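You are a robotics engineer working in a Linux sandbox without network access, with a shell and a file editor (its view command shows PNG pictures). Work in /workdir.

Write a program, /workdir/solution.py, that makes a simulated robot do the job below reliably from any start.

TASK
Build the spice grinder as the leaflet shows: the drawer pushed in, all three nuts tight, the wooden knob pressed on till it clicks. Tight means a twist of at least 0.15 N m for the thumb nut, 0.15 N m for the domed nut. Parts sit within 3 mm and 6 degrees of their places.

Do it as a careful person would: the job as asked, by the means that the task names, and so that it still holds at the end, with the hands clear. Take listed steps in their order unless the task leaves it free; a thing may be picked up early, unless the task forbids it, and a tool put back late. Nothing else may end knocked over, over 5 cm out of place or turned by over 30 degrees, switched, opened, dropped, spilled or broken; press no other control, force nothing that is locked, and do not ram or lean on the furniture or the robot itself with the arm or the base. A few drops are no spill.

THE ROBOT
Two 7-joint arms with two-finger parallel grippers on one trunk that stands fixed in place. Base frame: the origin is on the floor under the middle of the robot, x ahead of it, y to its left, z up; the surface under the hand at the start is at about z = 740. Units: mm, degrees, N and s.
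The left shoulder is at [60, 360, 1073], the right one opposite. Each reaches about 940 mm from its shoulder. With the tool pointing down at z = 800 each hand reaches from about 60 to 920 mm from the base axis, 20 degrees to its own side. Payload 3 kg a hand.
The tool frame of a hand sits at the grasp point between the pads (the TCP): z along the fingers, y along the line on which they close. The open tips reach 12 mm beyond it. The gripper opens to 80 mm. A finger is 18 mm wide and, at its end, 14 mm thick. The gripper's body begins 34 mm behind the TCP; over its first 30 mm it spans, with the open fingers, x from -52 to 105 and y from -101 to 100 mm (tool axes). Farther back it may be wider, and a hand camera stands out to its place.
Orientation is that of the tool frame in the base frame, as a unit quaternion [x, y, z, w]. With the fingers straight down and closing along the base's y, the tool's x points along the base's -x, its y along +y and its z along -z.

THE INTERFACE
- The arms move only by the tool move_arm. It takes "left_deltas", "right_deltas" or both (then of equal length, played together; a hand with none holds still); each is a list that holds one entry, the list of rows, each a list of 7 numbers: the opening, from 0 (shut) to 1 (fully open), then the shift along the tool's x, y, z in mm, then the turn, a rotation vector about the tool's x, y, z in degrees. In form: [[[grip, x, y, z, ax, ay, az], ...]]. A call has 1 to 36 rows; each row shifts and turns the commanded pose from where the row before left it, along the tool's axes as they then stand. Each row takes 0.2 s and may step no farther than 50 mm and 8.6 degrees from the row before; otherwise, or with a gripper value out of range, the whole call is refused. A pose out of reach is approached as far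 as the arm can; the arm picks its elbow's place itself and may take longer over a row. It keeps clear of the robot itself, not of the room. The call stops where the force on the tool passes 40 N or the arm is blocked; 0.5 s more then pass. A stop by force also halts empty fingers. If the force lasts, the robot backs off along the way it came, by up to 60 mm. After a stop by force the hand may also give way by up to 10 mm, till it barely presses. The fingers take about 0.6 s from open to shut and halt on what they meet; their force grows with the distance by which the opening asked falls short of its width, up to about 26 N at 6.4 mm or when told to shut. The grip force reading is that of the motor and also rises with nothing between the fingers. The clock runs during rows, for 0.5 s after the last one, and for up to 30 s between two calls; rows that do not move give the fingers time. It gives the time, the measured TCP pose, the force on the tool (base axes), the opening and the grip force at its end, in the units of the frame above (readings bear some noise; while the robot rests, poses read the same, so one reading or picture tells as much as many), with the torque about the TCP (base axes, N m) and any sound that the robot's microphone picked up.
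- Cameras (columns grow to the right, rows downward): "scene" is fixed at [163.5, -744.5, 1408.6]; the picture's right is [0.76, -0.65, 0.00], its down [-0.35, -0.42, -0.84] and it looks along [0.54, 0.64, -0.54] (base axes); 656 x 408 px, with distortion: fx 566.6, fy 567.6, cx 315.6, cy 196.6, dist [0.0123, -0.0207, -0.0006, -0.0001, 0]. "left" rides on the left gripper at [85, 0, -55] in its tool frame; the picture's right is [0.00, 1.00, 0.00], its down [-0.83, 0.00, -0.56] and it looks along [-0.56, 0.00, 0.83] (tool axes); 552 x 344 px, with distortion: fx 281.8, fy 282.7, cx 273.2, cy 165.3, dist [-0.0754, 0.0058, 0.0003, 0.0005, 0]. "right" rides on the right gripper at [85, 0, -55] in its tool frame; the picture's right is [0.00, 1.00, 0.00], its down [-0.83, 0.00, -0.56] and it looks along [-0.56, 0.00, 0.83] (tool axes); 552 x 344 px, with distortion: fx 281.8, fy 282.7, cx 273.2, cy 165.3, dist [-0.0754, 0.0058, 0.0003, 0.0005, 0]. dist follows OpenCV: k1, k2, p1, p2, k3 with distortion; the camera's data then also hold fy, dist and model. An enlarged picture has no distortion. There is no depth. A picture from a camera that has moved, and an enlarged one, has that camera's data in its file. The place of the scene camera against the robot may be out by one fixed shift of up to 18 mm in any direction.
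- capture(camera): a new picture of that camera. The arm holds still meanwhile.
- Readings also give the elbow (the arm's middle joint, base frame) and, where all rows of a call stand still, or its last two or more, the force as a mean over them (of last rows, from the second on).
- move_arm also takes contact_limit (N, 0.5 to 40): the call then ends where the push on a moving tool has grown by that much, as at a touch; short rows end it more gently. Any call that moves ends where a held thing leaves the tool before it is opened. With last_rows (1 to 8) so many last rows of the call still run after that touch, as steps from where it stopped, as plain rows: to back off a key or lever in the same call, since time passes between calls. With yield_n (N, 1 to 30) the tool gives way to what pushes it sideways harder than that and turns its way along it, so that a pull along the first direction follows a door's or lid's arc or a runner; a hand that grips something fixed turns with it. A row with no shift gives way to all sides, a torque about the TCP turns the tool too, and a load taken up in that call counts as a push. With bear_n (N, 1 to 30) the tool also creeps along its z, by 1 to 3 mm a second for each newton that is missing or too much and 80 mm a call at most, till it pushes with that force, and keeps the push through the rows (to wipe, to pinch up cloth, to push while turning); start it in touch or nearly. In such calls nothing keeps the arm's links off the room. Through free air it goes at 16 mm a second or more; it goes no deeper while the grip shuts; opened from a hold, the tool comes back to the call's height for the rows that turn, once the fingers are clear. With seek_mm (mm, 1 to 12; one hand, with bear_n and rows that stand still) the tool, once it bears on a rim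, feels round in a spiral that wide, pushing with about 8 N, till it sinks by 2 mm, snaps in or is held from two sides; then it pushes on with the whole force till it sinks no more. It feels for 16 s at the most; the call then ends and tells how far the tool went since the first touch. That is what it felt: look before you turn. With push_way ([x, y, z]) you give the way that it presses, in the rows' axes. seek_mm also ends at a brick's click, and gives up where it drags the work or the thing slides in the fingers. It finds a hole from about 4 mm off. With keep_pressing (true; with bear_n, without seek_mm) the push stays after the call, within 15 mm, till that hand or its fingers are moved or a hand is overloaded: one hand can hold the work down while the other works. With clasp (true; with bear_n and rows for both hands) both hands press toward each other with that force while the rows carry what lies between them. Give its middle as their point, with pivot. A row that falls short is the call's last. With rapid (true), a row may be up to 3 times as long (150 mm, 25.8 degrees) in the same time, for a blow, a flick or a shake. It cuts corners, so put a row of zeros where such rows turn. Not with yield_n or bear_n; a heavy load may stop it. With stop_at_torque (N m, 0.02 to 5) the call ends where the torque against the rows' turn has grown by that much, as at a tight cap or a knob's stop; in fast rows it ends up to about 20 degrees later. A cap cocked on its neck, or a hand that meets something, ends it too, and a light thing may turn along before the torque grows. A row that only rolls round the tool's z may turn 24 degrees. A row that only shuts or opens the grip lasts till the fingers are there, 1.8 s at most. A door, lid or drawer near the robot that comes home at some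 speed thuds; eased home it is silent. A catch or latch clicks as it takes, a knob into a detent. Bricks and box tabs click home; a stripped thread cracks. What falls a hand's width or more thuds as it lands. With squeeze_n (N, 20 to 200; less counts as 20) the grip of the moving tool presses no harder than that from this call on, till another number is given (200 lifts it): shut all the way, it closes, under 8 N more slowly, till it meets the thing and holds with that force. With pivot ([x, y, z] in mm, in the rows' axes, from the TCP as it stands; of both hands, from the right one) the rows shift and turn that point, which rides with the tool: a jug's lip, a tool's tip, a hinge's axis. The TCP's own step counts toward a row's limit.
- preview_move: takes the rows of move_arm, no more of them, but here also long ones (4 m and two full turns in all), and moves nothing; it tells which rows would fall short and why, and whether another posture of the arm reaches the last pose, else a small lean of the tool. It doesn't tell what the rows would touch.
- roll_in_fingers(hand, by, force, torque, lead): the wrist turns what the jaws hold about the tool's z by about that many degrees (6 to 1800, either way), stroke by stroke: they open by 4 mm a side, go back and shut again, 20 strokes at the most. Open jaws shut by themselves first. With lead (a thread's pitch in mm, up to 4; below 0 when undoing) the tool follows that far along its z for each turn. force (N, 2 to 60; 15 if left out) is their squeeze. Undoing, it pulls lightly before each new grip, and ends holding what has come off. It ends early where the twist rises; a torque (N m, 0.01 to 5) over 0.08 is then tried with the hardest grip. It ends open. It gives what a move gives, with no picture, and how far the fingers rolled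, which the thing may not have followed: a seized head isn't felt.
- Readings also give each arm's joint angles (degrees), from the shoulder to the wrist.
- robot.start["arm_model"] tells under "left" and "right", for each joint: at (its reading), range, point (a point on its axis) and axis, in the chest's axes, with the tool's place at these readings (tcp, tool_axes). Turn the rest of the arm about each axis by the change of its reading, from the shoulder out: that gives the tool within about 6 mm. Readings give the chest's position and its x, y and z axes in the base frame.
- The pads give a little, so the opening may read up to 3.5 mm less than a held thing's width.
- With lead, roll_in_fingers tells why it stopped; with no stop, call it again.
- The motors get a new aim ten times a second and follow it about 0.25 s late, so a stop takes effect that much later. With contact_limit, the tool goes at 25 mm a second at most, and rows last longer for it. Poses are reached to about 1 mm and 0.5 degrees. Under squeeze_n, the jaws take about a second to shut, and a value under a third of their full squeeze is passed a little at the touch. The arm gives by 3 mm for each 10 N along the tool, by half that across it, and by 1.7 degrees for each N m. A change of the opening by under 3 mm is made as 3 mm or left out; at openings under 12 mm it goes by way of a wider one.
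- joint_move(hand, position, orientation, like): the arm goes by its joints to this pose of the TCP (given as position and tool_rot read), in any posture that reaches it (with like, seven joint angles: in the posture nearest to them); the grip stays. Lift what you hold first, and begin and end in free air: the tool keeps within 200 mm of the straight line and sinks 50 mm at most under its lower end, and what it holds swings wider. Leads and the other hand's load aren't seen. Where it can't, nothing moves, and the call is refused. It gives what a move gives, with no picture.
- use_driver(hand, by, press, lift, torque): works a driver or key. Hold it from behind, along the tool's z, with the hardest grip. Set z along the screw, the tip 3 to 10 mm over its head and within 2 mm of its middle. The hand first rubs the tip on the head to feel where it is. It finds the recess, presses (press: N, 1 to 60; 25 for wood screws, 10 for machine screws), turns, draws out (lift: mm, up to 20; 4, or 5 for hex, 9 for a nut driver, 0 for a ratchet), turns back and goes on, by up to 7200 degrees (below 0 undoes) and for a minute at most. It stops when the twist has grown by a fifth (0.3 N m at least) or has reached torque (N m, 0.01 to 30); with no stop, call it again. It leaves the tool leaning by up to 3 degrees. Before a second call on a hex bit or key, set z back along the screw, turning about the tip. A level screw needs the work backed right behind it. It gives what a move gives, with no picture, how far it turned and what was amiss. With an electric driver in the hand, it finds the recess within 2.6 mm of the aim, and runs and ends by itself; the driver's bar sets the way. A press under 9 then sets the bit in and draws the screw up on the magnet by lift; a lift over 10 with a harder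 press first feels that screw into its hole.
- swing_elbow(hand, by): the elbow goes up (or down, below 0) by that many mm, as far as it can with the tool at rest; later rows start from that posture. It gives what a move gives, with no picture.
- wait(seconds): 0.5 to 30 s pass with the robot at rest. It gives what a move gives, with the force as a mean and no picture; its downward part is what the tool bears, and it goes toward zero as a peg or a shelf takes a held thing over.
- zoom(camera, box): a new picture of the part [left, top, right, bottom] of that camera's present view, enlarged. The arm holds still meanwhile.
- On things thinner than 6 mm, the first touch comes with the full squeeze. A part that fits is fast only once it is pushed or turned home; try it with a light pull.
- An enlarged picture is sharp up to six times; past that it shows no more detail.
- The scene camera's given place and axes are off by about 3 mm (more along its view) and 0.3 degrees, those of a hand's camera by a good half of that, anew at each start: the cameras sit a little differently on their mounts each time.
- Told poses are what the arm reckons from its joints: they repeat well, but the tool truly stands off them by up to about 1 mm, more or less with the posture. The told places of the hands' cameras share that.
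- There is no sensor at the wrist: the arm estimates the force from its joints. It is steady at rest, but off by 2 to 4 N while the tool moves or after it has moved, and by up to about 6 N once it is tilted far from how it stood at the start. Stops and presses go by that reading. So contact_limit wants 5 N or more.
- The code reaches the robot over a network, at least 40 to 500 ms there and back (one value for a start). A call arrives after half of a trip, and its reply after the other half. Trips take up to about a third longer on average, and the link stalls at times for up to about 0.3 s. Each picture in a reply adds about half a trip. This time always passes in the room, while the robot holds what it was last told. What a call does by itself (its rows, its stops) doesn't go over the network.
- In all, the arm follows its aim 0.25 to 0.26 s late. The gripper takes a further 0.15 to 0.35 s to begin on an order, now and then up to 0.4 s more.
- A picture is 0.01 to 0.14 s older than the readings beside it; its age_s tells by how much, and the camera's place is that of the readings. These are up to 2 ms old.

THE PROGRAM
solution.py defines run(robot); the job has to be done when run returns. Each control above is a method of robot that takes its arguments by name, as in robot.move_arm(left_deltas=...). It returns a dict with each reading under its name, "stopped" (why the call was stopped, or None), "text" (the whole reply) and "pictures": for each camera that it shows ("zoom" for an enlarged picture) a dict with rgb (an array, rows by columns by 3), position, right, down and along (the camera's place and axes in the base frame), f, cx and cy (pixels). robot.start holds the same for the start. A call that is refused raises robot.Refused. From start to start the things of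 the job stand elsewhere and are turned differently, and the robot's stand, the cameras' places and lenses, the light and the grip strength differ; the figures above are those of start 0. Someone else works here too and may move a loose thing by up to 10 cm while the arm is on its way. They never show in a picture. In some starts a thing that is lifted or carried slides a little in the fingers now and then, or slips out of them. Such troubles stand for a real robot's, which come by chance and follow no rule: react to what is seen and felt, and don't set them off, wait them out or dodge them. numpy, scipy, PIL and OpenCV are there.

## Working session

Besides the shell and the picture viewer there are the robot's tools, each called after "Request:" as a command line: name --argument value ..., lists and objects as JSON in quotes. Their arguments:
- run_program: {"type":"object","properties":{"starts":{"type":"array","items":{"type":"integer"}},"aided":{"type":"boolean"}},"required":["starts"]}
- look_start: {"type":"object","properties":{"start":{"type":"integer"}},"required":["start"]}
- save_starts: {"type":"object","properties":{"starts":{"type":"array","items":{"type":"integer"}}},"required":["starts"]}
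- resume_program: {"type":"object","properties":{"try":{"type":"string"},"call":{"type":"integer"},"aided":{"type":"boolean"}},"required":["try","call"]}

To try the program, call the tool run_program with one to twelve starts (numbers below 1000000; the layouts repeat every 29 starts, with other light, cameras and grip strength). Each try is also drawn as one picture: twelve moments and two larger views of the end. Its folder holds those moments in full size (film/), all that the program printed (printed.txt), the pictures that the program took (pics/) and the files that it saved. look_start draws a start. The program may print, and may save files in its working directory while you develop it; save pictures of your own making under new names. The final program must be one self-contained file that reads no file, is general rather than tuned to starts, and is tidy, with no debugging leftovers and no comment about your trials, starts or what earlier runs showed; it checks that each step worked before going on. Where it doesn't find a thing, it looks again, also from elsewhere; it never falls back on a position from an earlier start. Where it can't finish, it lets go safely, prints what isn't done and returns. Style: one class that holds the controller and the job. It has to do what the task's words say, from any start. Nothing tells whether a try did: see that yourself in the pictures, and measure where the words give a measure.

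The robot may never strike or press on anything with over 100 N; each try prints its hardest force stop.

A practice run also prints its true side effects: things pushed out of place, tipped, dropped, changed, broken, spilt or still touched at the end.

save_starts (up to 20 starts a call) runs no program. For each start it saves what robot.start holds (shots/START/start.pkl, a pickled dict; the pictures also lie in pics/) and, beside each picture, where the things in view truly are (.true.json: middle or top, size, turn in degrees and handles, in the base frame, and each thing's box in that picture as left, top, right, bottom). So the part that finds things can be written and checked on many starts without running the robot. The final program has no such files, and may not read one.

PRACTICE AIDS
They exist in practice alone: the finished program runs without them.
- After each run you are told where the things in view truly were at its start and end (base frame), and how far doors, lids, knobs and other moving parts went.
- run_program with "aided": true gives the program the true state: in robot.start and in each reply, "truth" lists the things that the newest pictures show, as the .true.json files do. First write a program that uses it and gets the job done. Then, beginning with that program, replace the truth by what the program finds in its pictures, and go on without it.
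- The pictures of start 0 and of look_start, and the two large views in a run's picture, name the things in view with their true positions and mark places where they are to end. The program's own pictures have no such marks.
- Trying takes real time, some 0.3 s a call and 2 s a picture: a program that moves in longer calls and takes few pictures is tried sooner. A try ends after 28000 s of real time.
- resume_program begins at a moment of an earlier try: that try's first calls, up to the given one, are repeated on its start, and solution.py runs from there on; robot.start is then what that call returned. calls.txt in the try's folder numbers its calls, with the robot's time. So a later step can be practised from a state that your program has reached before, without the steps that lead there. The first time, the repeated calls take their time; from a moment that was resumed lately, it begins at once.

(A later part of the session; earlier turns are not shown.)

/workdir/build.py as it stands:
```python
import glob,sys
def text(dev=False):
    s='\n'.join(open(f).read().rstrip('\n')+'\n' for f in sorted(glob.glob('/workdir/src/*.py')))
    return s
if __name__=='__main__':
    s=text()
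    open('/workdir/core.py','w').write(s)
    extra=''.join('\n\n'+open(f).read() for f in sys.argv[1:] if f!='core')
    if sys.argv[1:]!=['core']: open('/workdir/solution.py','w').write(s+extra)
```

```bash
cd /workdir && sed -n 470,905p src/70_job.py
```

```text
                    self.bear_down(hand, [self.tool(hand)] * 4, 9, **options)
                    self.check_load()
            if left() <= slack and astray():
                self.check_case(hand, slewed=True)
                goal = self.loose["case"] @ seat
            if left() <= slack and not astray():
                return goal
            self.move(hand, raised(self.tool(hand), max(0, entry + 8 - left())), step=5)
        raise RuntimeError(f"the {name} does not go on")

    def find_crank(self, views):
        """Measure the crank on its shaft, where it swings freely and droops until it is clamped."""
        clamped = "domed nut" in self.fitted and self.seated("domed nut", SEATS["domed nut"][0])
        hub = self.loose["case"] @ SEATS["crank"][0] @ turn(z=yaw_of(self.fitted["crank"]))
        angles = (0,) if self.righted else (2.5, 0) if clamped else (13, 7, 1)
        droops = [shift(20) @ turn(y=angle) @ shift(-20) for angle in angles]
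        arm, others = list(itertools.product(range(25, 97, 3), (-5, 0, 5), (8,))), self.solids("crank")

        def redness(yaw):
            votes = colour_votes(views, "red", carry(hub @ turn(z=yaw) @ droops[0], arm), others)
            return (votes - 0.4).sum() - abs(yaw) / 10

        from_above = views[0]["tool"][2, 2] < -0.8
        likeliest = max(range(-180, 180, 3), key=redness) if from_above else 0
        guesses = [hub @ turn(z=likeliest + yaw) @ droop
                   for yaw in ((0, -3, 3) if from_above else (0, -3, 3, -6, 6, -9, 9)) for droop in droops]
        spread = (1, 1, 0.7, 0.8, 0.8, 2) if clamped else (0.6, 0.6, 1.5, 1, 1, 2)
        pose = self.measure("crank", views, spread, 7, guesses, least=0.33 if from_above else 0.15)
        if pose is not None:
            self.fitted["crank"] = inv(self.loose["case"]) @ pose
            if "knob" in self.fitted:
                self.fitted["knob"] = self.seats("knob")[0]
        return pose is not None

    def sighted(self, hand, name, slewed=False):
        """Measure the case and a part on it; tells whether the part was seen."""
        view, close = self.check_case(hand, slewed), self.look_at(hand, name)
        if name == "crank":
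            return self.find_crank([view, close])
        pose = self.measure(name, [close], (0.6, 0.6, 3, 1, 1, 2), 7)
        if pose is not None:
            self.fitted[name] = inv(self.loose["case"]) @ pose
        return pose is not None

    def seated(self, name, seat, tolerance=2.5):
        error = inv(seat) @ self.fitted[name]
        play = 2 * (name in GUIDES)
        return max(abs(error[2, 3]), norm(error[:2, 3]) - play, tilt_of(error) / 2) < tolerance

    def confirm(self, hand, name, seat):
        """See that a part sits as it should when just put on; if not, it no longer counts as fitted."""
        seat, tolerance = raised(seat, PROUD.get(name, 0)), 5.5 if name in PROUD else 2.5
        self.fitted[name] = seat
        seen = self.sighted(hand, name, slewed=True)
        if not (seen and self.seated(name, seat, 8 if name == "crank" else tolerance)):
            pose = self.loose["case"] @ self.fitted.pop(name)
            self.loose.update({name: pose} if seen else {})
            raise RuntimeError(f"the {name} is not seated")
        if name not in ("bridge", "crank"):
            self.fitted[name] = seat

    def leave(self, name, seat):
        """Let go of the part in hand, and see that it stays in its seat."""
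        hand = self.load["hand"]
        self.let_go()
        del self.loose[name]
        self.confirm(hand, name, seat)

    def search_seat(self, name):
        """Look whether a part that got away has dropped into its seat."""
        seat = self.fitted[name] = self.seats(name)[0]
        poses = [shift(z=SEATS[name][1] - seat[2, 3] + 30) @ turn(z=a) @ DOWN for a in range(0, 360, 30)]
        try:
            hand, _ = self.reach_for(name, poses, 80, back=40)
        finally:
            pose = self.fitted.pop(name)
        self.confirm(hand, name, seat @ turn(z=yaw_of(inv(seat) @ pose)))
        if name == "crank":
            self.loose[name] = self.loose["case"] @ self.fitted.pop(name)

    def fit_part(self, name):
        if name not in self.fitted:
            seat = self.take(name)
            self.lower(name, seat, PROUD.get(name, 0) + 3.5)
            self.leave(name, self.seats(name)[0] if name == "knob" else seat)

    def fit_drawer(self):
        (hand, way, _), seat = self.make_ready("drawer"), SEATS["drawer"][0]
        self.make_way(hand, *HANDS)
        self.travel(hand, self.loose["case"] @ seat @ shift(0, 20, 150) @ way["grasp"])
        self.check_case(hand)
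        self.pick("drawer", hand, way)
        self.travel(hand, self.loose["case"] @ seat @ shift(0, -122, 10) @ self.load["grasp"], floor=0)
        for side, rise in itertools.product((1, -1), (1.2, 2.4, 0.2)):
            self.check_hold()
            goal = self.loose["case"] @ raised(seat, rise)
            self.insert_drawer(goal, side)
            if (inv(goal) @ self.pose_of("drawer"))[1, 3] > -47:
                self.let_go()
                self.fitted["drawer"] = inv(self.loose["case"]) @ self.loose.pop("drawer")
                return
            self.move(hand, goal @ shift(y=-114) @ self.load["grasp"], step=5)
        raise RuntimeError("the drawer does not go in")

    def insert_drawer(self, goal, side):
        """Put one back corner into the opening, lean it on the wall, and swing the other one in."""
        hand, grasp, corner = self.load["hand"], self.load["grasp"], shift(41.5 * side, 62)
        stops = [goal @ shift(x * side, y, z) @ corner @ turn(z=yaw * side) @ inv(corner) @ grasp
                 for x, y, z, yaw in DRAWER_ENTRY]
        self.settle(hand, stops[0])
        path = [pose for a, b in zip(stops, stops[1:]) for pose in between(a, b, 2)]
        if self.follow(hand, path, contact_limit=12):
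            self.move(hand, goal @ shift(y=-39) @ grasp, step=4, contact_limit=12, yield_n=3)

    def reach_for(self, name, poses, opening, hands=HANDS, twist=0, back=45):
        """Bring the handiest hand before one of some poses given in a fitted part's frame."""
        frame, points, options = levelled(self.pose_of(name)), self.points(name), []
        for hand in hands:
            costs = self.strain(hand, [frame @ pose for pose in poses], opening, points, twist)
            way = norm(self.tool(hand)[:3, 3] - frame[:3, 3]) / 100
            options.append((costs.min() + way, hand, np.argmin(costs)))
        cost, hand, best = min(options)
        if cost == np.inf:
            raise RuntimeError(f"the {name} is out of reach")
        self.make_way(hand, *hands)
        self.opening[hand] = 80.0 if opening == 0 else opening
        self.approach = hand, frame @ poses[best]
        self.travel(hand, frame @ poses[best] @ shift(z=-back), floor=0)
        self.sighted(hand, name)
        pose = levelled(self.pose_of(name)) @ poses[best]
        if norm((pose - frame @ poses[best])[:3, 3]) > 20:
            raise RuntimeError(f"the {name} is not where it was")
        self.opening[hand] = opening
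        return hand, pose

    def close_in(self, hand, pose):
        """Go the last stretch to a pose along the tool, feeling for anything in the way."""
        self.settle(hand, pose @ shift(z=-38))
        if not self.move(hand, pose, step=5, contact_limit=10):
            self.withdraw(hand, 45)
            raise RuntimeError(f"the {hand} hand met something")
        self.settle(hand, pose)

    def push_drawer(self):
        seat, touch = SEATS["drawer"][0], shift(0, -72, 30) @ turn(z=90) @ DOWN
        hand, before = self.reach_for("drawer", [shift(y=-18) @ touch], 0, back=140)
        home = self.loose["case"] @ seat @ touch
        self.move(hand, raised(before, 38))
        self.close_in(hand, before)
        self.move(hand, home @ shift(x=-6), step=3, contact_limit=8)
        self.fitted["drawer"] = seat @ shift(y=min(0, -(inv(home) @ self.tool(hand))[0, 3]))
        self.move(hand, self.tool(hand) @ shift(x=12), step=6)
        self.opening[hand] = 80.0
        self.travel(hand, home @ shift(-40, 0, -140), floor=0)
        if not (self.sighted(hand, "drawer") and self.seated("drawer", seat)):
            raise RuntimeError("the drawer is not home")

    def touch(self, name, point):
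        """Set shut fingers on a point of a fitted part; returns the hand."""
        poses = [shift(*point) @ turn(z=a) @ DOWN @ shift(z=-15) for a in range(0, 360, 15)]
        hand, over = self.reach_for(name, poses, 0)
        self.stay(hand)
        self.move(hand, over @ shift(z=-3), step=10)
        self.settle(hand, over)
        self.move(hand, over @ shift(z=15), step=2, contact_limit=6)
        return hand

    def stand_off(self, hand, name):
        """Lift shut fingers off a part; tells whether it is seen then."""
        self.withdraw(hand, 50)
        self.set_opening(hand, 80)
        return self.sighted(hand, name)

    def press_bridge(self):
        """The bridge may wedge on its posts: bear on its ends in turn, the higher one first."""
        seat, bridge, felt = SEATS["bridge"][0], self.fitted["bridge"], []
        for side in np.array([1, -1] * 3) * (1 if bridge[2, 0] > 0 else -1):
            seen = carry(self.fitted["bridge"], [(-60, 0, 0), (60, 0, 0)])[:, 2].max()
            if seen < seat[2, 3] + 2 or len(felt) > 1 and max(felt[-2:]) < seat[2, 3] + 1.5:
                self.fitted["bridge"] = seat
                return
            hand = self.touch("bridge", (38 * side, 0, 8))
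            self.bear_down(hand, [self.tool(hand)] * 6, 12)
            felt.append(self.tool(hand)[2, 3] - TABLE_Z - 20)
            self.stand_off(hand, "bridge")
        if abs(self.fitted["bridge"][2, 3] - seat[2, 3]) > 2.5:
            raise RuntimeError("the bridge does not come down")
        self.fitted["bridge"] = seat

    def reach_round(self, name, hands=HANDS, twist=0):
        """Put an open hand round a round part that is on the grinder; returns the hand."""
        height, width, _ = ROUND_HOLDS[name]
        poses = [shift(z=height + 2) @ turn(z=a) @ DOWN for a in range(0, 360, 15)]
        hand, grasp = self.reach_for(name, poses, width + 12, hands, twist)
        self.close_in(hand, grasp)
        return hand

    def unwind(self, hand, room):
        """Roll the tool until the arm's last joint has some room to both of its ends."""
        low, high = self.arms[hand]["range"][6]
        for _ in range(3):
            wrist = self.reading[hand + "_joint angles"][6]
            angle = np.clip(wrist, low + room, high - room) - wrist
            if abs(angle) > 10:
                self.move(hand, self.tool(hand) @ turn(z=angle * wrist_sense(self.arms[hand])))

    def roll(self, hand, degrees):
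        """Spin a nut down lightly, until the twist rises or it has gone so far."""
        reply = dict(stopped=None)
        while degrees > 60 and not reply["stopped"]:
            reply = self.call("roll_in_fingers", hand=hand, by=min(degrees, 1800), force=15,
                              torque=0.2, lead=1.0)
            degrees -= max(reply["fingers rolled"], 300)
        self.opening[hand] = self.gap(hand)
        self.unwind(hand, 85)

    def wring(self, hand):
        """Turn a nut with the hardest grip. It is tight once its corners push the jaws apart."""
        middle, opening = self.tool(hand), self.opening[hand]
        for _ in range(4):
            self.move(hand, middle @ turn(z=-45))
            self.set_opening(hand, 0)
            gaps = []
            for _ in range(10):
                self.move(hand, self.tool(hand) @ turn(z=9))
                gaps.append(self.gap(hand))
                if gaps[-1] < opening / 2:
                    raise RuntimeError("the nut has rolled out of the fingers")
            self.set_opening(hand, opening)
            tight = np.max(gaps - np.minimum.accumulate(gaps)) > 0.55
            if tight:
                break
        self.move(hand, middle)
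        return tight

    def tighten(self, name, hands=HANDS, turns=None):
        """Turn a nut tight, or just run it down by some turns."""
        hand, tight = self.reach_round(name, hands, twist=50), False
        for _ in range(1 if turns else 4):
            self.roll(hand, 360 * (turns or 9))
            tight = not turns and self.wring(hand)
            if tight:
                break
        self.withdraw(hand, 45)
        self.fitted[name] = shift(z=SEATS[name][0][2, 3] - self.fitted[name][2, 3]) @ self.fitted[name]
        seen = self.sighted(hand, name, slewed=True)
        if not turns and not (tight and seen and self.seated(name, SEATS[name][0])):
            raise RuntimeError(f"the {name} is not tight")

    def crank_seats(self):
        """Seats in which one hand can hold the crank still while the other turns its nut."""
        case, points, options = self.loose["case"], self.points("crank"), []
        nut = [case @ shift(z=180) @ turn(z=a) @ DOWN for a in range(0, 360, 60)]
        for holder, turner, side in (("left", "right", 1), ("right", "left", -1)):
            yaws = np.arange(100, 171, 10)
            seats = [SEATS["crank"][0] @ turn(z=side * yaw - yaw_of(case)) for yaw in yaws]
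            costs = self.strain(holder, [case @ seat @ CRANK_FORK for seat in seats], 30, points)
            costs += self.strain(turner, nut, 36, points).min() + np.abs(yaws - 130) / 10
            options += [(cost, seat) for cost, seat in zip(costs, seats) if cost < np.inf]
        return [seat for _, seat in sorted(options, key=lambda option: option[0])[:4]]

    def fit_crank(self):
        """Put the crank on the shaft, and twist it until it sinks over the square."""
        seat = self.take("crank")
        hand = self.load["hand"]
        goal = self.lower("crank", seat, 11.5)
        for _ in range(3):
            for angles in (range(0, 50, 2), range(48, -50, -2), range(-48, 1, 2)):
                start = self.tool(hand) @ turn(z=-angles[0])
                self.bear_down(hand, [start @ turn(z=angle) for angle in angles], 5)
            if self.pose_of("crank")[2, 3] < goal[2, 3] + 3.5:
                return self.leave("crank", seat)
        raise RuntimeError("the crank does not sink over the square")

    def tighten_domed_nut(self):
        """One hand keeps the crank from turning while the other turns the nut."""
        holder = HANDS[int(self.pose_of("crank")[1, 0] < 0)]
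        turner, = set(HANDS) - {holder}
        self.stand_by(*HANDS)
        fork = shift(z=SEATS["crank"][0][2, 3] - self.fitted["crank"][2, 3]) @ CRANK_FORK
        self.close_in(*self.reach_for("crank", [fork], 40, [holder]))
        self.set_opening(holder, 20)
        self.tighten("domed nut", [turner])
        self.fitted["crank"] = SEATS["crank"][0] @ turn(z=yaw_of(self.fitted["crank"]))
        self.stand_by(turner)
        self.set_opening(holder, 40)
        self.withdraw(holder, 60)
        self.stand_by(holder)

    def swing_crank(self, tolerance):
        """By its nut, turn the shaft until the crank points as the leaflet shows.

        The jaws line the nut up with its flats, so later grips keep to those of the first.
        """
        for _ in range(7):
            poses = [shift(z=26) @ turn(z=self.flats + a) @ DOWN for a in range(0, 360, 30)]
            twist = min(70, abs(yaw_of(self.fitted["crank"])))
            hand, grasp = self.reach_for("crank", poses, 37, twist=twist)
            angle = np.clip(-yaw_of(self.fitted["crank"]), -70, 70)
            if abs(angle) < tolerance:
                return
            self.close_in(hand, grasp)
            self.set_opening(hand, 0)
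            self.move(hand, self.tool(hand) @ turn(z=-angle))
            self.set_opening(hand, 37)
            self.withdraw(hand, 45)
            self.fitted["crank"] = turn(z=angle) @ self.fitted["crank"]
            if not self.sighted(hand, "crank"):
                raise RuntimeError("the crank is not seen")
            self.flats = heading_of(inv(self.pose_of("crank")) @ self.tool(hand))
        if abs(yaw_of(self.fitted["crank"])) > tolerance + 1:
            raise RuntimeError("the crank does not point the right way")

    def right_shaft(self):
        """Pressing the knob tips the shaft. Nudge it over by its nut, and ease it back upright."""
        poses = [shift(z=26) @ turn(z=a) @ DOWN for a in (90, 270)]
        hand, around = self.reach_for("crank", poses, 37)
        self.close_in(hand, around)
        self.move(hand, shift(*-15 * self.pose_of("crank")[:2, 0]) @ around, step=2, contact_limit=9)
        self.move(hand, around, step=1)
        self.righted = True
        self.withdraw(hand, 45)
        if not self.sighted(hand, "crank"):
            raise RuntimeError("the crank is not seen")

    def fit_knob(self):
        """Set the knob on its pin, and bear on it with shut fingers until it clicks."""
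        self.clicked &= "knob" in self.fitted
        self.fit_part("knob")
        hand = self.touch("knob", (0, 0, 37))
        for force in (14, 22, 30):
            if not self.clicked:
                self.bear_down(hand, [self.tool(hand)] * 8, force)
        if not self.clicked:
            self.move(hand, self.tool(hand) @ shift(z=18), step=0.6)
        self.stand_off(hand, "crank")
        seen = self.sighted(hand, "knob")
        if not (seen or self.clicked):
            del self.fitted["knob"]
        if not (seen and self.clicked and self.seated("knob", self.seats("knob")[0], 4)):
            raise RuntimeError("the knob has not clicked on")

    def steps(self):
        step = functools.partial
        first, second = "first thumb nut", "second thumb nut"
        return [
            ("find", self.survey),
            ("case", self.station_case),
            ("drawer", self.fit_drawer),
            ("push", self.push_drawer),
            *[(name, step(self.fit_part, name)) for name in ("ring", "shaft", "hopper", "bridge")],
            ("seat bridge", self.press_bridge),
            (first, step(self.fit_part, first)),
            ("run down", step(self.tighten, first, turns=5.4)),
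            (second, step(self.fit_part, second)),
            ("tighten second", step(self.tighten, second)),
            ("tighten first", step(self.tighten, first)),
            *[(name, step(self.fit_part, name)) for name in ("bushing", "collar")],
            ("crank", self.fit_crank),
            ("domed nut", step(self.fit_part, "domed nut")),
            ("tighten domed", self.tighten_domed_nut),
            ("swing", step(self.swing_crank, 5)),
            ("knob", self.fit_knob),
            ("right shaft", self.right_shaft),
            ("swing back", step(self.swing_crank, 1)),
        ]

    def clear_hands(self):
        """After trouble: draw both hands back, with what they hold unless that is caught fast."""
        for hand in sorted(HANDS, key=lambda h: -self.tool(h)[2, 3]):
            if self.carried(hand) and self.load["stops"] > 1:
                name = self.load["name"]
                self.let_go()
                del self.loose[name]
            if self.carried(hand):
                self.move(hand, raised(self.tool(hand), 10), step=5)
                continue
            if self.tool(hand)[2, 3] < HIGH - 20:
                self.set_opening(hand, min(80, max(self.gap(hand), self.opening[hand]) + 9))
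                self.withdraw(hand, 45)
            self.unwind(hand, 25)
            self.opening[hand] = 80.0
            try:
                self.stand_by(hand)
            except RuntimeError:
                self.escape(hand)

    def free_hands(self):
        """Draw the hands back, and put down what is still in one of them."""
        self.clear_hands()
        if self.load:
            hand, name, grasp = (self.load[key] for key in ("hand", "name", "grasp"))
            places = self.places_aside(name, self.loose["case"])
            if is_round(name) and is_tipped(self.pose_of(name)):
                places += self.places_to_lie(name, self.loose["case"], TILTS[name])
            if not places:
                raise RuntimeError(f"there is no room for the {name}")
            costs = self.strain(hand, [raised(place, 4) @ grasp for place, _ in places],
                                self.gap(hand) + 9, self.points(name)) + [cost for _, cost in places]
            self.put_down(places[np.argmin(costs)][0])

    def recover(self):
        self.free_hands()
        self.survey()
        name = self.wanted
        if name in self.loose and is_round(name) and self.loose[name][2, 3] < TABLE_Z + 60:
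            self.review(name)

    def attempt(self, label, step):
        self.headroom = 0
        for tries in range(8):
            self.lenient = tries % 4 > 1
            try:
                if tries:
                    self.recover()
                step()
                return True
            except Exception as trouble:
                print(f"{label}: {trouble}")
                self.mishaps += [self.approach] if self.approach else []
                self.approach = None
        return False

    def build(self):
        steps = self.steps()
        while steps and self.attempt(*steps[0]):
            del steps[0]
        self.attempt("let go", self.free_hands)
        for hand in HANDS:
                self.stand_by(hand)
        print("Not done: " + ", ".join(label for label, _ in steps) if steps else "The grinder is built.")


def run(robot):
    GrinderBuilder(robot).build()
```

```bash
cd /workdir && python build.py && wc solution.py && head -30 solution.py && grep -n -i "open(\|pickle\|truth\|import " solution.py && cp solution.py clean_v7.py
```

```text
  2419  14437 120505 solution.py
"""Build the spice grinder of the leaflet with two arms and their hand cameras.

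Every part is a few blocks and turned shapes. The same models serve to find a
part by its colours, to measure its pose by its edges, and to keep the hands
clear of it. Poses are 4 x 4 matrices; lengths are in mm, angles in degrees.
"""

import contextlib
import functools
import itertools
import re

import cv2
import numpy as np
from numpy.linalg import inv, norm
from scipy import ndimage
from scipy.spatial import cKDTree
from scipy.spatial.transform import Rotation

TABLE_Z = 740.0
UP = np.array([0.0, 0.0, 1.0])
HANDS = ("left", "right")
ROUNDING = 0.28  # how far inside its corner a box's rounded edge shows


# ---------------------------------------------------------------- poses

def shift(x=0.0, y=0.0, z=0.0):
    pose = np.eye(4)
    pose[:3, 3] = x, y, z
8:import contextlib
9:import functools
10:import itertools
11:import re
13:import cv2
14:import numpy as np
15:from numpy.linalg import inv, norm
16:from scipy import ndimage
17:from scipy.spatial import cKDTree
18:from scipy.spatial.transform import Rotation
```

Request:
run_program --starts '[20,21,22,23,24,25,26,27,28]'

```text
start 20: the program ran to its end; ended at 558 s after 342 calls; force stops 0; side effects: none; picture: runs/071_start20/film.png
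truly, at the start (base frame, mm): spice grinder case middle [748.0, 81.0, 813.0], turned -10.0 degrees; grinder drawer middle [598.0, 230.0, 762.0], turned -100.0 degrees; grinding ring middle [708.0, 375.0, 751.0], turned -132.0 degrees; cone shaft middle [845.0, 214.0, 791.0], turned -96.0 degrees; copper hopper middle [558.0, 402.0, 761.0], turned 155.0 degrees; iron bridge middle [771.0, -220.0, 754.0], turned -92.0 degrees; white bushing middle [364.0, -111.0, 747.0], turned -79.0 degrees; notched collar middle [507.0, 106.0, 744.0], turned -30.0 degrees; red crank middle [580.0, 53.0, 752.0], turned 79.0 degrees; thumb nut middle [523.0, -54.0, 747.0], turned -175.0 degrees; thumb nut middle [717.0, -86.0, 747.0], turned 64.0 degrees; domed nut middle [685.0, -333.0, 749.0], turned -45.0 degrees; wooden knob middle [491.0, 25.0, 754.0], turned -147.0 degrees; grinder parts rest middle [743.0, -219.0, 745.0], turned -92.0 degrees; leaflet middle [928.0, -322.0, 873.0], turned -93.0 degrees
truly, at the end (base frame, mm): spice grinder case middle [641.0, 61.0, 813.0], turned -15.0 degrees; grinder drawer middle [635.0, 40.0, 776.0], turned -15.0 degrees; grinding ring middle [641.0, 61.0, 821.0], turned -105.0 degrees; cone shaft middle [845.0, 214.0, 791.0], turned -96.0 degrees; copper hopper middle [558.0, 402.0, 761.0], turned 155.0 degrees; iron bridge middle [771.0, -220.0, 754.0], turned -92.0 degrees; white bushing middle [364.0, -111.0, 747.0], turned -79.0 degrees; notched collar middle [507.0, 106.0, 744.0], turned -30.0 degrees; red crank middle [540.0, -300.0, 752.0], turned 0.0 degrees; thumb nut middle [523.0, -54.0, 747.0], turned -175.0 degrees; thumb nut middle [717.0, -86.0, 747.0], turned 64.0 degrees; domed nut middle [685.0, -333.0, 749.0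], turned -45.0 degrees; wooden knob middle [491.0, 25.0, 754.0], turned -147.0 degrees
shaft: there is no free path for the left hand
shaft: there is no free path for the left hand
shaft: there is no free path for the left hand
shaft: there is no free path for the left hand
shaft: there is no free path for the left hand
shaft: there is no free path for the left hand
shaft: there is no free path for the left hand
shaft: there is no free path for the left hand
Not done: shaft, hopper, bridge, seat bridge, first thumb nut, run down, second thumb nut, tighten second, tighten first, bushing, collar, crank, domed nut, tighten domed, swing, knob, right shaft, swing back

start 21: the program ran to its end; ended at 1322 s after 602 calls; force stops 0; side effects: none; picture: runs/071_start21/film.png
truly, at the start (base frame, mm): spice grinder case middle [630.0, 88.0, 813.0], turned 95.0 degrees; grinder drawer middle [891.0, 90.0, 762.0], turned -86.0 degrees; grinding ring middle [465.0, 231.0, 751.0], turned 42.0 degrees; cone shaft middle [885.0, 177.0, 791.0], turned -80.0 degrees; copper hopper middle [714.0, 291.0, 761.0], turned 11.0 degrees; iron bridge middle [775.0, -227.0, 754.0], turned -112.0 degrees; white bushing middle [788.0, -39.0, 747.0], turned 72.0 degrees; notched collar middle [583.0, -345.0, 744.0], turned 113.0 degrees; red crank middle [610.0, -192.0, 752.0], turned 118.0 degrees; thumb nut middle [428.0, -151.0, 747.0], turned 104.0 degrees; thumb nut middle [719.0, -117.0, 747.0], turned 114.0 degrees; domed nut middle [514.0, 72.0, 749.0], turned 49.0 degrees; wooden knob middle [576.0, -92.0, 754.0], turned 172.0 degrees; grinder parts rest middle [749.0, -217.0, 745.0], turned -112.0 degrees; leaflet middle [991.0, -248.0, 873.0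], turned -90.0 degrees
truly, at the end (base frame, mm): spice grinder case middle [658.0, 19.0, 813.0], turned 161.0 degrees; grinder drawer middle [665.0, 40.0, 776.0], turned 161.0 degrees; grinding ring middle [658.0, 19.0, 821.0], turned 68.0 degrees; cone shaft middle [658.0, 19.0, 861.0], turned -84.0 degrees; copper hopper middle [658.0, 19.0, 843.0], turned 6.0 degrees; iron bridge middle [658.0, 19.0, 868.0], turned 160.0 degrees; white bushing middle [986.0, -2.0, 751.0], turned 71.0 degrees; notched collar middle [583.0, -345.0, 744.0], turned 113.0 degrees; red crank middle [610.0, -192.0, 752.0], turned 118.0 degrees; thumb nut middle [714.0, -1.0, 879.0], turned -25.0 degrees; thumb nut middle [601.0, 39.0, 879.0], turned 117.0 degrees; domed nut middle [514.0, 72.0, 749.0], turned 49.0 degrees; wooden knob middle [576.0, -92.0, 754.0], turned 172.0 degrees
first thumb nut: the first thumb nut slipped out of the fingers
bushing: the bushing slipped out of the fingers
bushing: the bushing is out of reach
bushing: the bushing is out of reach
bushing: the bushing is out of reach
bushing: the bushing is out of reach
bushing: the bushing is out of reach
bushing: the bushing is out of reach
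bushing: the bushing is out of reach
Not done: bushing, collar, crank, domed nut, tighten domed, swing, knob, right shaft, swing back

start 22: the program ran to its end; ended at 1679 s after 778 calls; force stops 0; side effects: none; picture: runs/071_start22/film.png
truly, at the start (base frame, mm): spice grinder case middle [746.0, -19.0, 813.0], turned -82.0 degrees; grinder drawer middle [655.0, 253.0, 762.0], turned 108.0 degrees; grinding ring middle [824.0, 115.0, 751.0], turned -168.0 degrees; cone shaft middle [862.0, 265.0, 791.0], turned -106.0 degrees; copper hopper middle [799.0, 389.0, 761.0], turned -85.0 degrees; iron bridge middle [786.0, -209.0, 754.0], turned -62.0 degrees; white bushing middle [672.0, -384.0, 747.0], turned 77.0 degrees; notched collar middle [579.0, -41.0, 744.0], turned -123.0 degrees; red crank middle [422.0, -75.0, 752.0], turned 67.0 degrees; thumb nut middle [605.0, -307.0, 747.0], turned 26.0 degrees; thumb nut middle [577.0, -244.0, 747.0], turned -84.0 degrees; domed nut middle [533.0, -107.0, 749.0], turned -158.0 degrees; wooden knob middle [591.0, -404.0, 754.0], turned 155.0 degrees
truly, at the end (base frame, mm): spice grinder case middle [679.0, 37.0, 813.0], turned -76.0 degrees; grinder drawer middle [658.0, 31.0, 776.0], turned -76.0 degrees; grinding ring middle [679.0, 37.0, 821.0], turned -150.0 degrees; cone shaft middle [679.0, 36.0, 861.0], turned 95.0 degrees; copper hopper middle [679.0, 37.0, 843.0], turned -101.0 degrees; iron bridge middle [679.0, 37.0, 868.0], turned -76.0 degrees; notched collar middle [679.0, 37.0, 885.0], turned -121.0 degrees; red crank middle [690.0, -6.0, 903.0], turned -76.0 degrees; thumb nut middle [665.0, 95.0, 879.0], turned -130.0 degrees; thumb nut middle [694.0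, -21.0, 879.0], turned -95.0 degrees; domed nut middle [679.0, 36.0, 909.0], turned -76.0 degrees; wooden knob middle [701.0, -49.0, 918.0], turned 25.0 degrees
second thumb nut: the second thumb nut is not where it was
The grinder is built.

start 23: the program ran to its end; ended at 1250 s after 674 calls; force stops 0; side effects: none; picture: runs/071_start23/film.png
truly, at the start (base frame, mm): spice grinder case middle [690.0, 0.0, 813.0], turned -90.0 degrees; grinder drawer middle [629.0, 146.0, 762.0], turned -81.0 degrees; grinding ring middle [857.0, 74.0, 751.0], turned 3.0 degrees; cone shaft middle [790.0, 281.0, 791.0], turned -83.0 degrees; copper hopper middle [485.0, -19.0, 761.0], turned 121.0 degrees; iron bridge middle [765.0, -273.0, 754.0], turned -82.0 degrees; white bushing middle [639.0, -174.0, 747.0], turned -157.0 degrees; notched collar middle [419.0, -128.0, 744.0], turned 157.0 degrees; red crank middle [542.0, -207.0, 752.0], turned -85.0 degrees; thumb nut middle [594.0, -242.0, 747.0], turned -134.0 degrees; thumb nut middle [369.0, -187.0, 747.0], turned 114.0 degrees; domed nut middle [708.0, -152.0, 749.0], turned 9.0 degrees; wooden knob middle [551.0, -311.0, 754.0], turned -172.0 degrees; grinder parts rest middle [737.0, -277.0, 745.0], turned -82.0 degrees; leaflet middle [956.0, -280.0, 873.0], turned -89.0 degrees
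truly, at the end (base frame, mm): spice grinder case middle [663.0, -21.0, 813.0], turned -152.0 degrees; grinding ring middle [663.0, -21.0, 821.0], turned -15.0 degrees; cone shaft middle [663.0, -21.0, 861.0], turned -85.0 degrees; copper hopper middle [663.0, -22.0, 843.0], turned 118.0 degrees; iron bridge middle [663.0, -21.0, 868.0], turned -153.0 degrees; white bushing middle [663.0, -21.0, 874.0], turned 170.0 degrees; notched collar middle [663.0, -22.0, 886.0], turned 154.0 degrees; red crank middle [457.0, -104.0, 750.0], turned 11.0 degrees; thumb nut middle [716.0, 7.0, 879.0], turned 128.0 degrees; thumb nut middle [610.0, -49.0, 879.0], turned -146.0 degrees; domed nut middle [708.0, -152.0, 749.0], turned 9.0 degrees; wooden knob middle [551.0, -311.0, 754.0], turned -172.0 degrees
crank: the crank slipped out of the fingers
crank: the crank is not where it was
crank: the crank slipped out of the fingers
crank: the crank is not seated
crank: the crank is not where it was
crank: the crank is not where it was
crank: the crank is not where it was
crank: the crank is not where it was
Not done: crank, domed nut, tighten domed, swing, knob, right shaft, swing back

start 24: the program ran to its end; ended at 1712 s after 676 calls; force stops 0; side effects: none; picture: runs/071_start24/film.png
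truly, at the start (base frame, mm): spice grinder case middle [759.0, 79.0, 813.0], turned -21.0 degrees; grinder drawer middle [492.0, 254.0, 762.0], turned 67.0 degrees; grinding ring middle [532.0, 50.0, 751.0], turned -78.0 degrees; cone shaft middle [720.0, 312.0, 791.0], turned -105.0 degrees; copper hopper middle [909.0, 256.0, 761.0], turned 112.0 degrees; iron bridge middle [730.0, -211.0, 754.0], turned -95.0 degrees; white bushing middle [838.0, -220.0, 747.0], turned 138.0 degrees; notched collar middle [693.0, -95.0, 744.0], turned -11.0 degrees; red crank middle [399.0, -25.0, 752.0], turned 67.0 degrees; thumb nut middle [405.0, -275.0, 747.0], turned 87.0 degrees; thumb nut middle [841.0, -143.0, 747.0], turned -150.0 degrees; domed nut middle [568.0, -65.0, 749.0], turned -53.0 degrees; wooden knob middle [480.0, -195.0, 754.0], turned -142.0 degrees; grinder parts rest middle [702.0, -208.0, 745.0], turned -95.0 degrees
truly, at the end (base frame, mm): spice grinder case middle [684.0, 43.0, 813.0], turned -15.0 degrees; grinder drawer middle [678.0, 22.0, 776.0], turned -15.0 degrees; grinding ring middle [684.0, 43.0, 821.0], turned -46.0 degrees; cone shaft middle [685.0, 43.0, 861.0], turned 157.0 degrees; copper hopper middle [684.0, 44.0, 843.0], turned 81.0 degrees; iron bridge middle [683.0, 43.0, 868.0], turned 165.0 degrees; white bushing middle [684.0, 43.0, 873.0], turned 120.0 degrees; notched collar middle [685.0, 43.0, 885.0], turned -80.0 degrees; red crank middle [727.0, 33.0, 903.0], turned -14.0 degrees; thumb nut middle [742.0, 28.0, 879.0], turned 88.0 degrees; thumb nut middle [625.0, 59.0, 879.0], turned 90.0 degrees; domed nut middle [685.0, 43.0, 909.0], turned 75.0 degrees; wooden knob middle [770.0, 21.0, 918.0], turned -62.0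 degrees
The grinder is built.

start 25: the program ran to its end; ended at 1313 s after 661 calls; force stops 0; side effects: none; picture: runs/071_start25/film.png
truly, at the start (base frame, mm): spice grinder case middle [881.0, -14.0, 813.0], turned 32.0 degrees; grinder drawer middle [662.0, 101.0, 762.0], turned -96.0 degrees; grinding ring middle [431.0, 191.0, 751.0], turned -61.0 degrees; cone shaft middle [751.0, 193.0, 791.0], turned -100.0 degrees; copper hopper middle [630.0, 263.0, 761.0], turned 172.0 degrees; iron bridge middle [771.0, -312.0, 754.0], turned -97.0 degrees; white bushing middle [517.0, -181.0, 747.0], turned -162.0 degrees; notched collar middle [633.0, -140.0, 744.0], turned -3.0 degrees; red crank middle [598.0, -82.0, 752.0], turned 34.0 degrees; thumb nut middle [480.0, -38.0, 747.0], turned 118.0 degrees; thumb nut middle [779.0, -191.0, 747.0], turned 144.0 degrees; domed nut middle [574.0, -452.0, 749.0], turned -139.0 degrees; wooden knob middle [708.0, -92.0, 754.0], turned 17.0 degrees; grinder parts rest middle [744.0, -309.0, 745.0], turned -97.0 degrees
truly, at the end (base frame, mm): spice grinder case middle [620.0, 79.0, 813.0], turned -87.0 degrees; grinder drawer middle [598.0, 78.0, 776.0], turned -87.0 degrees; grinding ring middle [620.0, 79.0, 821.0], turned -103.0 degrees; cone shaft middle [620.0, 78.0, 861.0], turned 84.0 degrees; copper hopper middle [619.0, 79.0, 843.0], turned 144.0 degrees; iron bridge middle [620.0, 80.0, 868.0], turned -87.0 degrees; notched collar middle [620.0, 79.0, 886.0], turned 0.0 degrees; red crank middle [622.0, 35.0, 903.0], turned -87.0 degrees; thumb nut middle [616.0, 139.0, 879.0], turned 76.0 degrees; thumb nut middle [623.0, 20.0, 879.0], turned -45.0 degrees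; domed nut middle [620.0, 78.0, 909.0], turned 2.0 degrees; wooden knob middle [624.0, -10.0, 918.0], turned -78.0 degrees
The grinder is built.

start 26: the program ran to its end; ended at 1474 s after 740 calls; force stops 1, the hardest at 40 N; side effects: none; picture: runs/071_start26/film.png
truly, at the start (base frame, mm): spice grinder case middle [800.0, 106.0, 813.0], turned -60.0 degrees; grinder drawer middle [609.0, 151.0, 762.0], turned -121.0 degrees; grinding ring middle [609.0, 312.0, 751.0], turned -119.0 degrees; cone shaft middle [776.0, 281.0, 791.0], turned -59.0 degrees; copper hopper middle [772.0, 378.0, 761.0], turned 167.0 degrees; iron bridge middle [765.0, -117.0, 754.0], turned -84.0 degrees; white bushing middle [606.0, -51.0, 747.0], turned -111.0 degrees; notched collar middle [683.0, -240.0, 744.0], turned 95.0 degrees; red crank middle [539.0, -93.0, 752.0], turned -74.0 degrees; thumb nut middle [822.0, -302.0, 747.0], turned 44.0 degrees; thumb nut middle [527.0, -195.0, 747.0], turned 52.0 degrees; domed nut middle [621.0, -306.0, 749.0], turned -176.0 degrees; wooden knob middle [636.0, 31.0, 754.0], turned 4.0 degrees; grinder parts rest middle [738.0, -120.0, 745.0], turned -84.0 degrees
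truly, at the end (base frame, mm): spice grinder case middle [625.0, 80.0, 813.0], turned -74.0 degrees; grinder drawer middle [603.0, 75.0, 776.0], turned -74.0 degrees; grinding ring middle [625.0, 80.0, 821.0], turned -149.0 degrees; cone shaft middle [625.0, 80.0, 861.0], turned 97.0 degrees; copper hopper middle [625.0, 81.0, 843.0], turned 153.0 degrees; iron bridge middle [625.0, 81.0, 868.0], turned -74.0 degrees; white bushing middle [625.0, 80.0, 874.0], turned -29.0 degrees; notched collar middle [625.0, 80.0, 886.0], turned 88.0 degrees; red crank middle [637.0, 38.0, 903.0], turned -74.0 degrees; thumb nut middle [641.0, 23.0, 879.0], turned 67.0 degrees; thumb nut middle [608.0, 138.0, 879.0], turned -102.0 degrees; domed nut middle [625.0, 80.0, 909.0], turned -108.0 degrees; wooden knob middle [649.0, -5.0, 918.0], turned 13.0 degrees
bushing: the bushing is not where it was
The grinder is built.

start 27: the program ran to its end; ended at 1654 s after 732 calls; force stops 0; side effects: none; picture: runs/071_start27/film.png
truly, at the start (base frame, mm): spice grinder case middle [799.0, 105.0, 813.0], turned -104.0 degrees; grinder drawer middle [689.0, 318.0, 762.0], turned 54.0 degrees; grinding ring middle [764.0, 454.0, 751.0], turned 111.0 degrees; cone shaft middle [901.0, 245.0, 791.0], turned -122.0 degrees; copper hopper middle [512.0, 415.0, 761.0], turned -133.0 degrees; iron bridge middle [838.0, -111.0, 754.0], turned -103.0 degrees; white bushing middle [755.0, -204.0, 747.0], turned -102.0 degrees; notched collar middle [537.0, 272.0, 744.0], turned 135.0 degrees; red crank middle [490.0, -139.0, 752.0], turned -149.0 degrees; thumb nut middle [489.0, -35.0, 747.0], turned -64.0 degrees; thumb nut middle [609.0, -77.0,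 747.0], turned -21.0 degrees; domed nut middle [685.0, -30.0, 749.0], turned 158.0 degrees; wooden knob middle [665.0, 63.0, 754.0], turned -9.0 degrees; grinder parts rest middle [810.0, -104.0, 745.0], turned -103.0 degrees
truly, at the end (base frame, mm): spice grinder case middle [642.0, 101.0, 813.0], turned -90.0 degrees; grinder drawer middle [620.0, 102.0, 776.0], turned -90.0 degrees; grinding ring middle [642.0, 101.0, 821.0], turned 70.0 degrees; cone shaft middle [642.0, 100.0, 861.0], turned -100.0 degrees; copper hopper middle [643.0, 101.0, 843.0], turned -164.0 degrees; iron bridge middle [642.0, 101.0, 868.0], turned -90.0 degrees; notched collar middle [642.0, 100.0, 886.0], turned 156.0 degrees; red crank middle [642.0, 57.0, 903.0], turned -91.0 degrees; thumb nut middle [642.0, 161.0, 879.0], turned -86.0 degrees; thumb nut middle [642.0, 41.0, 879.0], turned 85.0 degrees; domed nut middle [642.0, 100.0, 909.0], turned 44.0 degrees; wooden knob middle [641.0, 12.0, 918.0], turned -36.0 degrees
ring: the ring is not where it was
The grinder is built.

start 28: the program ran to its end; ended at 1479 s after 759 calls; force stops 0; side effects: none; picture: runs/071_start28/film.png
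truly, at the start (base frame, mm): spice grinder case middle [771.0, 116.0, 813.0], turned -1.0 degrees; grinder drawer middle [530.0, 208.0, 762.0], turned 178.0 degrees; grinding ring middle [560.0, 375.0, 751.0], turned 152.0 degrees; cone shaft middle [708.0, 217.0, 791.0], turned -88.0 degrees; copper hopper middle [700.0, 426.0, 761.0], turned -162.0 degrees; iron bridge middle [813.0, -205.0, 754.0], turned -109.0 degrees; white bushing middle [832.0, -75.0, 747.0], turned 143.0 degrees; notched collar middle [605.0, 29.0, 744.0], turned -72.0 degrees; red crank middle [614.0, -351.0, 752.0], turned -21.0 degrees; thumb nut middle [433.0, -209.0, 747.0], turned 75.0 degrees; thumb nut middle [608.0, -61.0, 747.0], turned -88.0 degrees; domed nut middle [498.0, -10.0, 749.0], turned -177.0 degrees; wooden knob middle [649.0, -146.0, 754.0], turned 130.0 degrees; grinder parts rest middle [787.0, -196.0, 745.0], turned -109.0 degrees
truly, at the end (base frame, mm): spice grinder case middle [679.0, 101.0, 813.0], turned 1.0 degrees; grinder drawer middle [680.0, 79.0, 776.0], turned 1.0 degrees; grinding ring middle [680.0, 101.0, 821.0], turned -164.0 degrees; cone shaft middle [680.0, 101.0, 861.0], turned 172.0 degrees; copper hopper middle [679.0, 101.0, 843.0], turned -176.0 degrees; iron bridge middle [679.0, 101.0, 868.0], turned -179.0 degrees; notched collar middle [680.0, 101.0, 885.0], turned -76.0 degrees; red crank middle [723.0, 102.0, 903.0], turned 1.0 degrees; thumb nut middle [619.0, 101.0, 879.0], turned -53.0 degrees; thumb nut middle [739.0, 102.0, 879.0], turned -111.0 degrees; domed nut middle [681.0, 101.0, 909.0], turned -90.0 degrees; wooden knob middle [769.0, 102.0, 918.0], turned -92.0 degrees
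hopper: the hopper slipped out of the fingers
The grinder is built.
```

View /workdir/runs/071_start23/film.png

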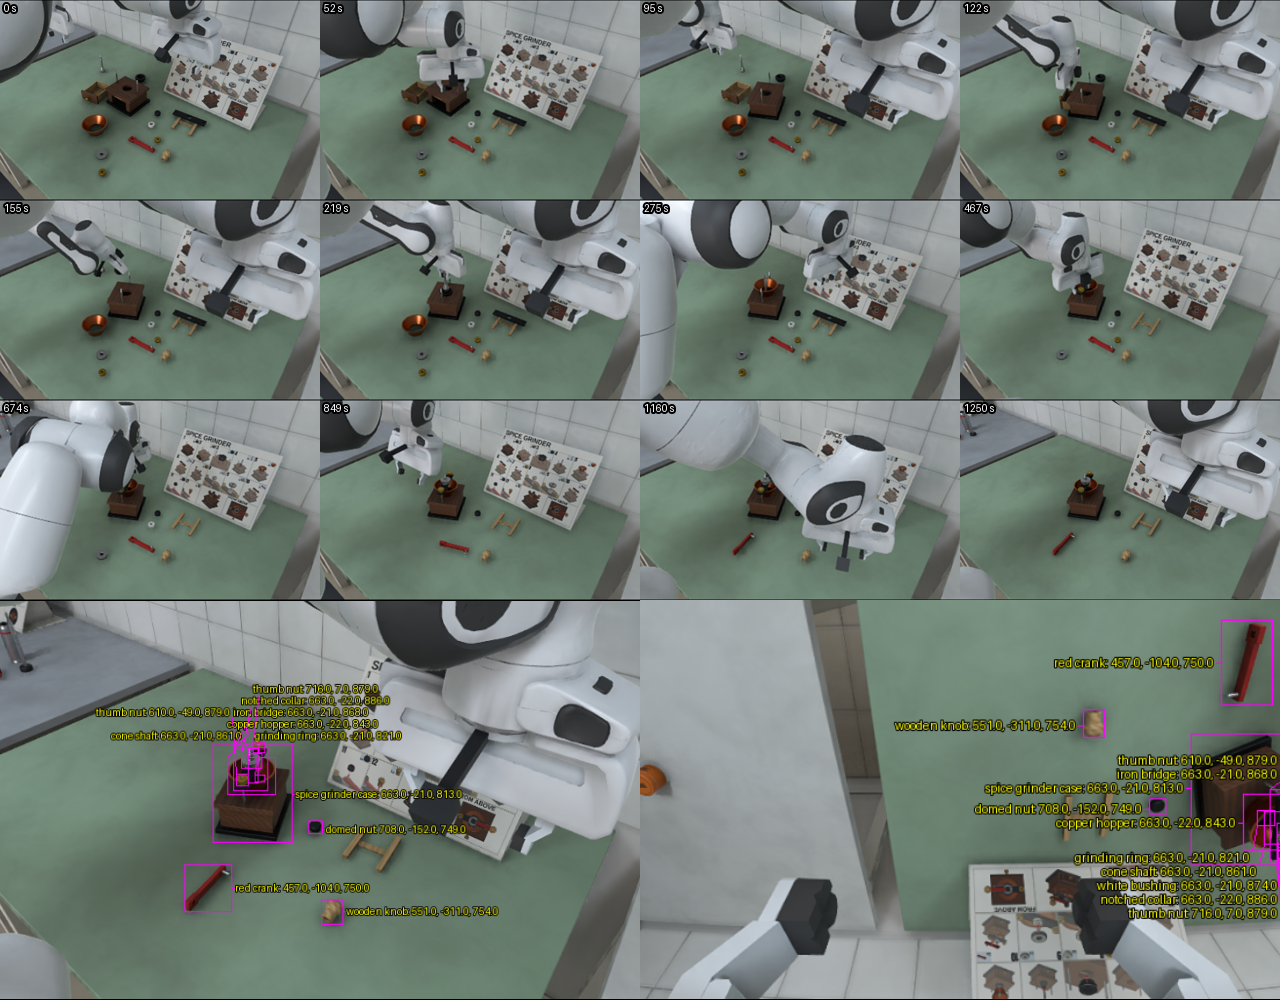

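```bash
cd /workdir
ls runs/071_start23 runs/071_start23/pics | head -30; ls runs/071_start23/pics | wc -l; cat e1.py; sed -n 90,140p devhooks.py; cat dv.py
```

```text
runs/071_start23:
calls.txt
film
film.png
pics
printed.txt
solution.py

runs/071_start23/pics:
000_left.json
000_left.png
000_right.json
000_right.png
000_scene.json
000_scene.png
005_left.json
005_left.png
006_right.json
006_right.png
008_left.json
008_left.png
009_right.json
009_right.png
011_left.json
011_left.png
013_right.json
013_right.png
015_left.json
015_left.png
016_right.json
390
def run(robot):
    b=resumed(robot,'068_start101',261); b.devrun('first thumb nut','run down')
        if last is None: self.clear_hands(); self.stand_by(*HANDS)
        self.mark('end'); self.audit()
    def audit(self):
        T = self.call('capture', camera='scene').get('truth') or []
        C = [t for t in T if t['name'] == 'spice grinder case']
        if not C: return
        case = on_table(*C[0]['centre'][:2], C[0]['yaw']); out = []
        for t in T:
            n = TRUE.get(t['name'])
            if n and n != 'case':
                c = carry(inv(case), t['centre']); k = n if n != 'thumb nut' else 'first thumb nut' if c[0] > 0 else 'second thumb nut'
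                e = c - carry(SEATS[k][0], (44 * (n == 'crank'), 0, t['size'][2] / 2))
                out.append(f"{n[:5]} {e.round(1).tolist()} t{t['tilt']}" + (f" y{wrap(t['yaw'] - C[0]['yaw']):.0f}" if n in ('crank', 'drawer') else ''))
        log('AUDIT', '; '.join(out))
VERBOSE = False
def resumed(robot, tr, n):
    b = Dev(robot); b.__dict__.update(pickle.load(open(f'/workdir/runs/{tr}/state{n:04}.pkl', 'rb')), reading=dict(b.reading)); return b
def run(robot):
    Dev(robot).devrun()
import json,glob,os,sys,time,pickle
sys.path.insert(0,'/workdir')
import build
_t=build.text()
if open('/workdir/core.py').read()!=_t: open('/workdir/core.py','w').write(_t)
from core import *
from PIL import Image
np.set_printoptions(precision=2,suppress=True,linewidth=160)
def loadview(path,gap=80):
    d=json.load(open(path[:-4]+'.json'))
    cam=np.eye(4); M=np.array([d['right'],d['down'],d['along']]).T; u,_,vt=np.linalg.svd(M); cam[:3,:3]=u@vt; cam[:3,3]=d['position']
    v=dict(rgb=np.array(Image.open(path).convert('RGB')),camera=cam,fx=d['f'],fy=d.get('fy',d['f']),cx=d['cx'],cy=d['cy'],dist=d.get('dist',[0]*5),path=path)
    v['tool']=cam@inv(MOUNT); v['hands']=placed(finger_solids(gap),v['tool'])
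    return v
MOUNT=np.eye(4); MOUNT[:3,:3]=np.array([[0,1,0],[-0.827,0,-0.5623],[-0.5623,0,0.827]]).T; MOUNT[:3,3]=85,0,-55
NAMES={'spice grinder case':'case','grinder drawer':'drawer','grinding ring':'ring','cone shaft':'shaft','copper hopper':'hopper','iron bridge':'bridge','white bushing':'bushing','notched collar':'collar','red crank':'crank','domed nut':'domed nut','wooden knob':'knob','grinder parts rest':'rest','leaflet':'leaflet'}
def truepose(t):
    tl=t['tilt']; c=t['centre']
    if t['name']=='red crank' and tl: R=turn(z=t['yaw'])@turn(y=tl)
    elif t['name']=='wooden knob' and tl>45: R=turn(z=t['yaw']-180)@turn(y=tl)
    else: R=turn(z=t['yaw'])
    P=shift(*c)@R@shift(z=-t['size'][2]/2)
    if tl==0 and t['foot_top_z'][0] in (740,750): P[2,3]=t['foot_top_z'][0]
    return P@shift(-44) if t['name']=='red crank' else P
def truth(start):
    f=glob.glob(f'/workdir/runs/01[23]_start{start}/truth.json')[0]; T=json.load(open(f)); out={}
    for n,l in T.items():
        if n=='thumb nut':
            for k,t in zip(('first','second'),l): out[k+' thumb nut']=truepose(t)
        else: out[NAMES[n]]=truepose(l[0])
    return out
def survey(start):
    d=glob.glob(f'/workdir/runs/01[23]_start{start}')[0]
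    return [loadview(f) for f in sorted(glob.glob(d+'/pics/*.png')) if '/000_' not in f]
def draw(view,solids,others=(),scale=2,img=None,col=(255,0,255)):
    if img is None: img=cv2.resize(view['rgb'],None,fx=scale,fy=scale,interpolation=cv2.INTER_CUBIC)
    p,t,w=visible_edges(solids,view,list(others))
    for (u,v),k in zip(project(view,p)[0],w):
        cv2.circle(img,(int(round(((u+.5)*scale-.5)*4)),int(round(((v+.5)*scale-.5)*4))),4,col if k==1 else (0,255,255),-1,shift=2)
    return img
def sheet(imgs,out='/workdir/m1.png',cols=3):
    h=max(i.shape[0] for i in imgs); w=max(i.shape[1] for i in imgs); rows=(len(imgs)+cols-1)//cols
    M=np.zeros((h*rows,w*cols,3),np.uint8)
    for k,i in enumerate(imgs): M[k//cols*h:k//cols*h+i.shape[0],k%cols*w:k%cols*w+i.shape[1]]=i
    Image.fromarray(M).save(out)
def centred(name,pose,place):
    points=carry(pose,cloud(name))[:,:2]
    return shift(*place[:2]-(points.min(axis=0)+points.max(axis=0))/2)@pose
def show(P): return f"{P[:3,3].round(2)} yaw {yaw_of(P):.2f} tilt {tilt_of(P):.2f}"
def calibrated(start):
    V=survey(start)
    for h in (0,1):
        P,q=fit_pose(OPEN_PADS,np.eye(4),[dict(v,camera=MOUNT,hands=[]) for v in V[h::2]],[],(3,3,3,.01,.01,.01),9)
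        for v in V[h::2]: v['camera']=v['tool']@inv(P)@MOUNT; v['hand']=HANDS[h]
    return V
def ready(start):
    V=calibrated(start)
    for h in (0,1):
        t=table_colour(V[h::2])
        for v in V[h::2]: v['table']=t
    return V
def offline(run,n,start=1):
    st=pickle.load(open(f'/workdir/shots/{start}/start.pkl','rb'))
    class R: pass
    r=R(); r.start=st
    b=GrinderBuilder(r); b.__dict__.update(pickle.load(open(sorted(glob.glob(f'/workdir/runs/{run}*/state{n:04}.pkl'),key=len)[0],'rb'))); return b
```

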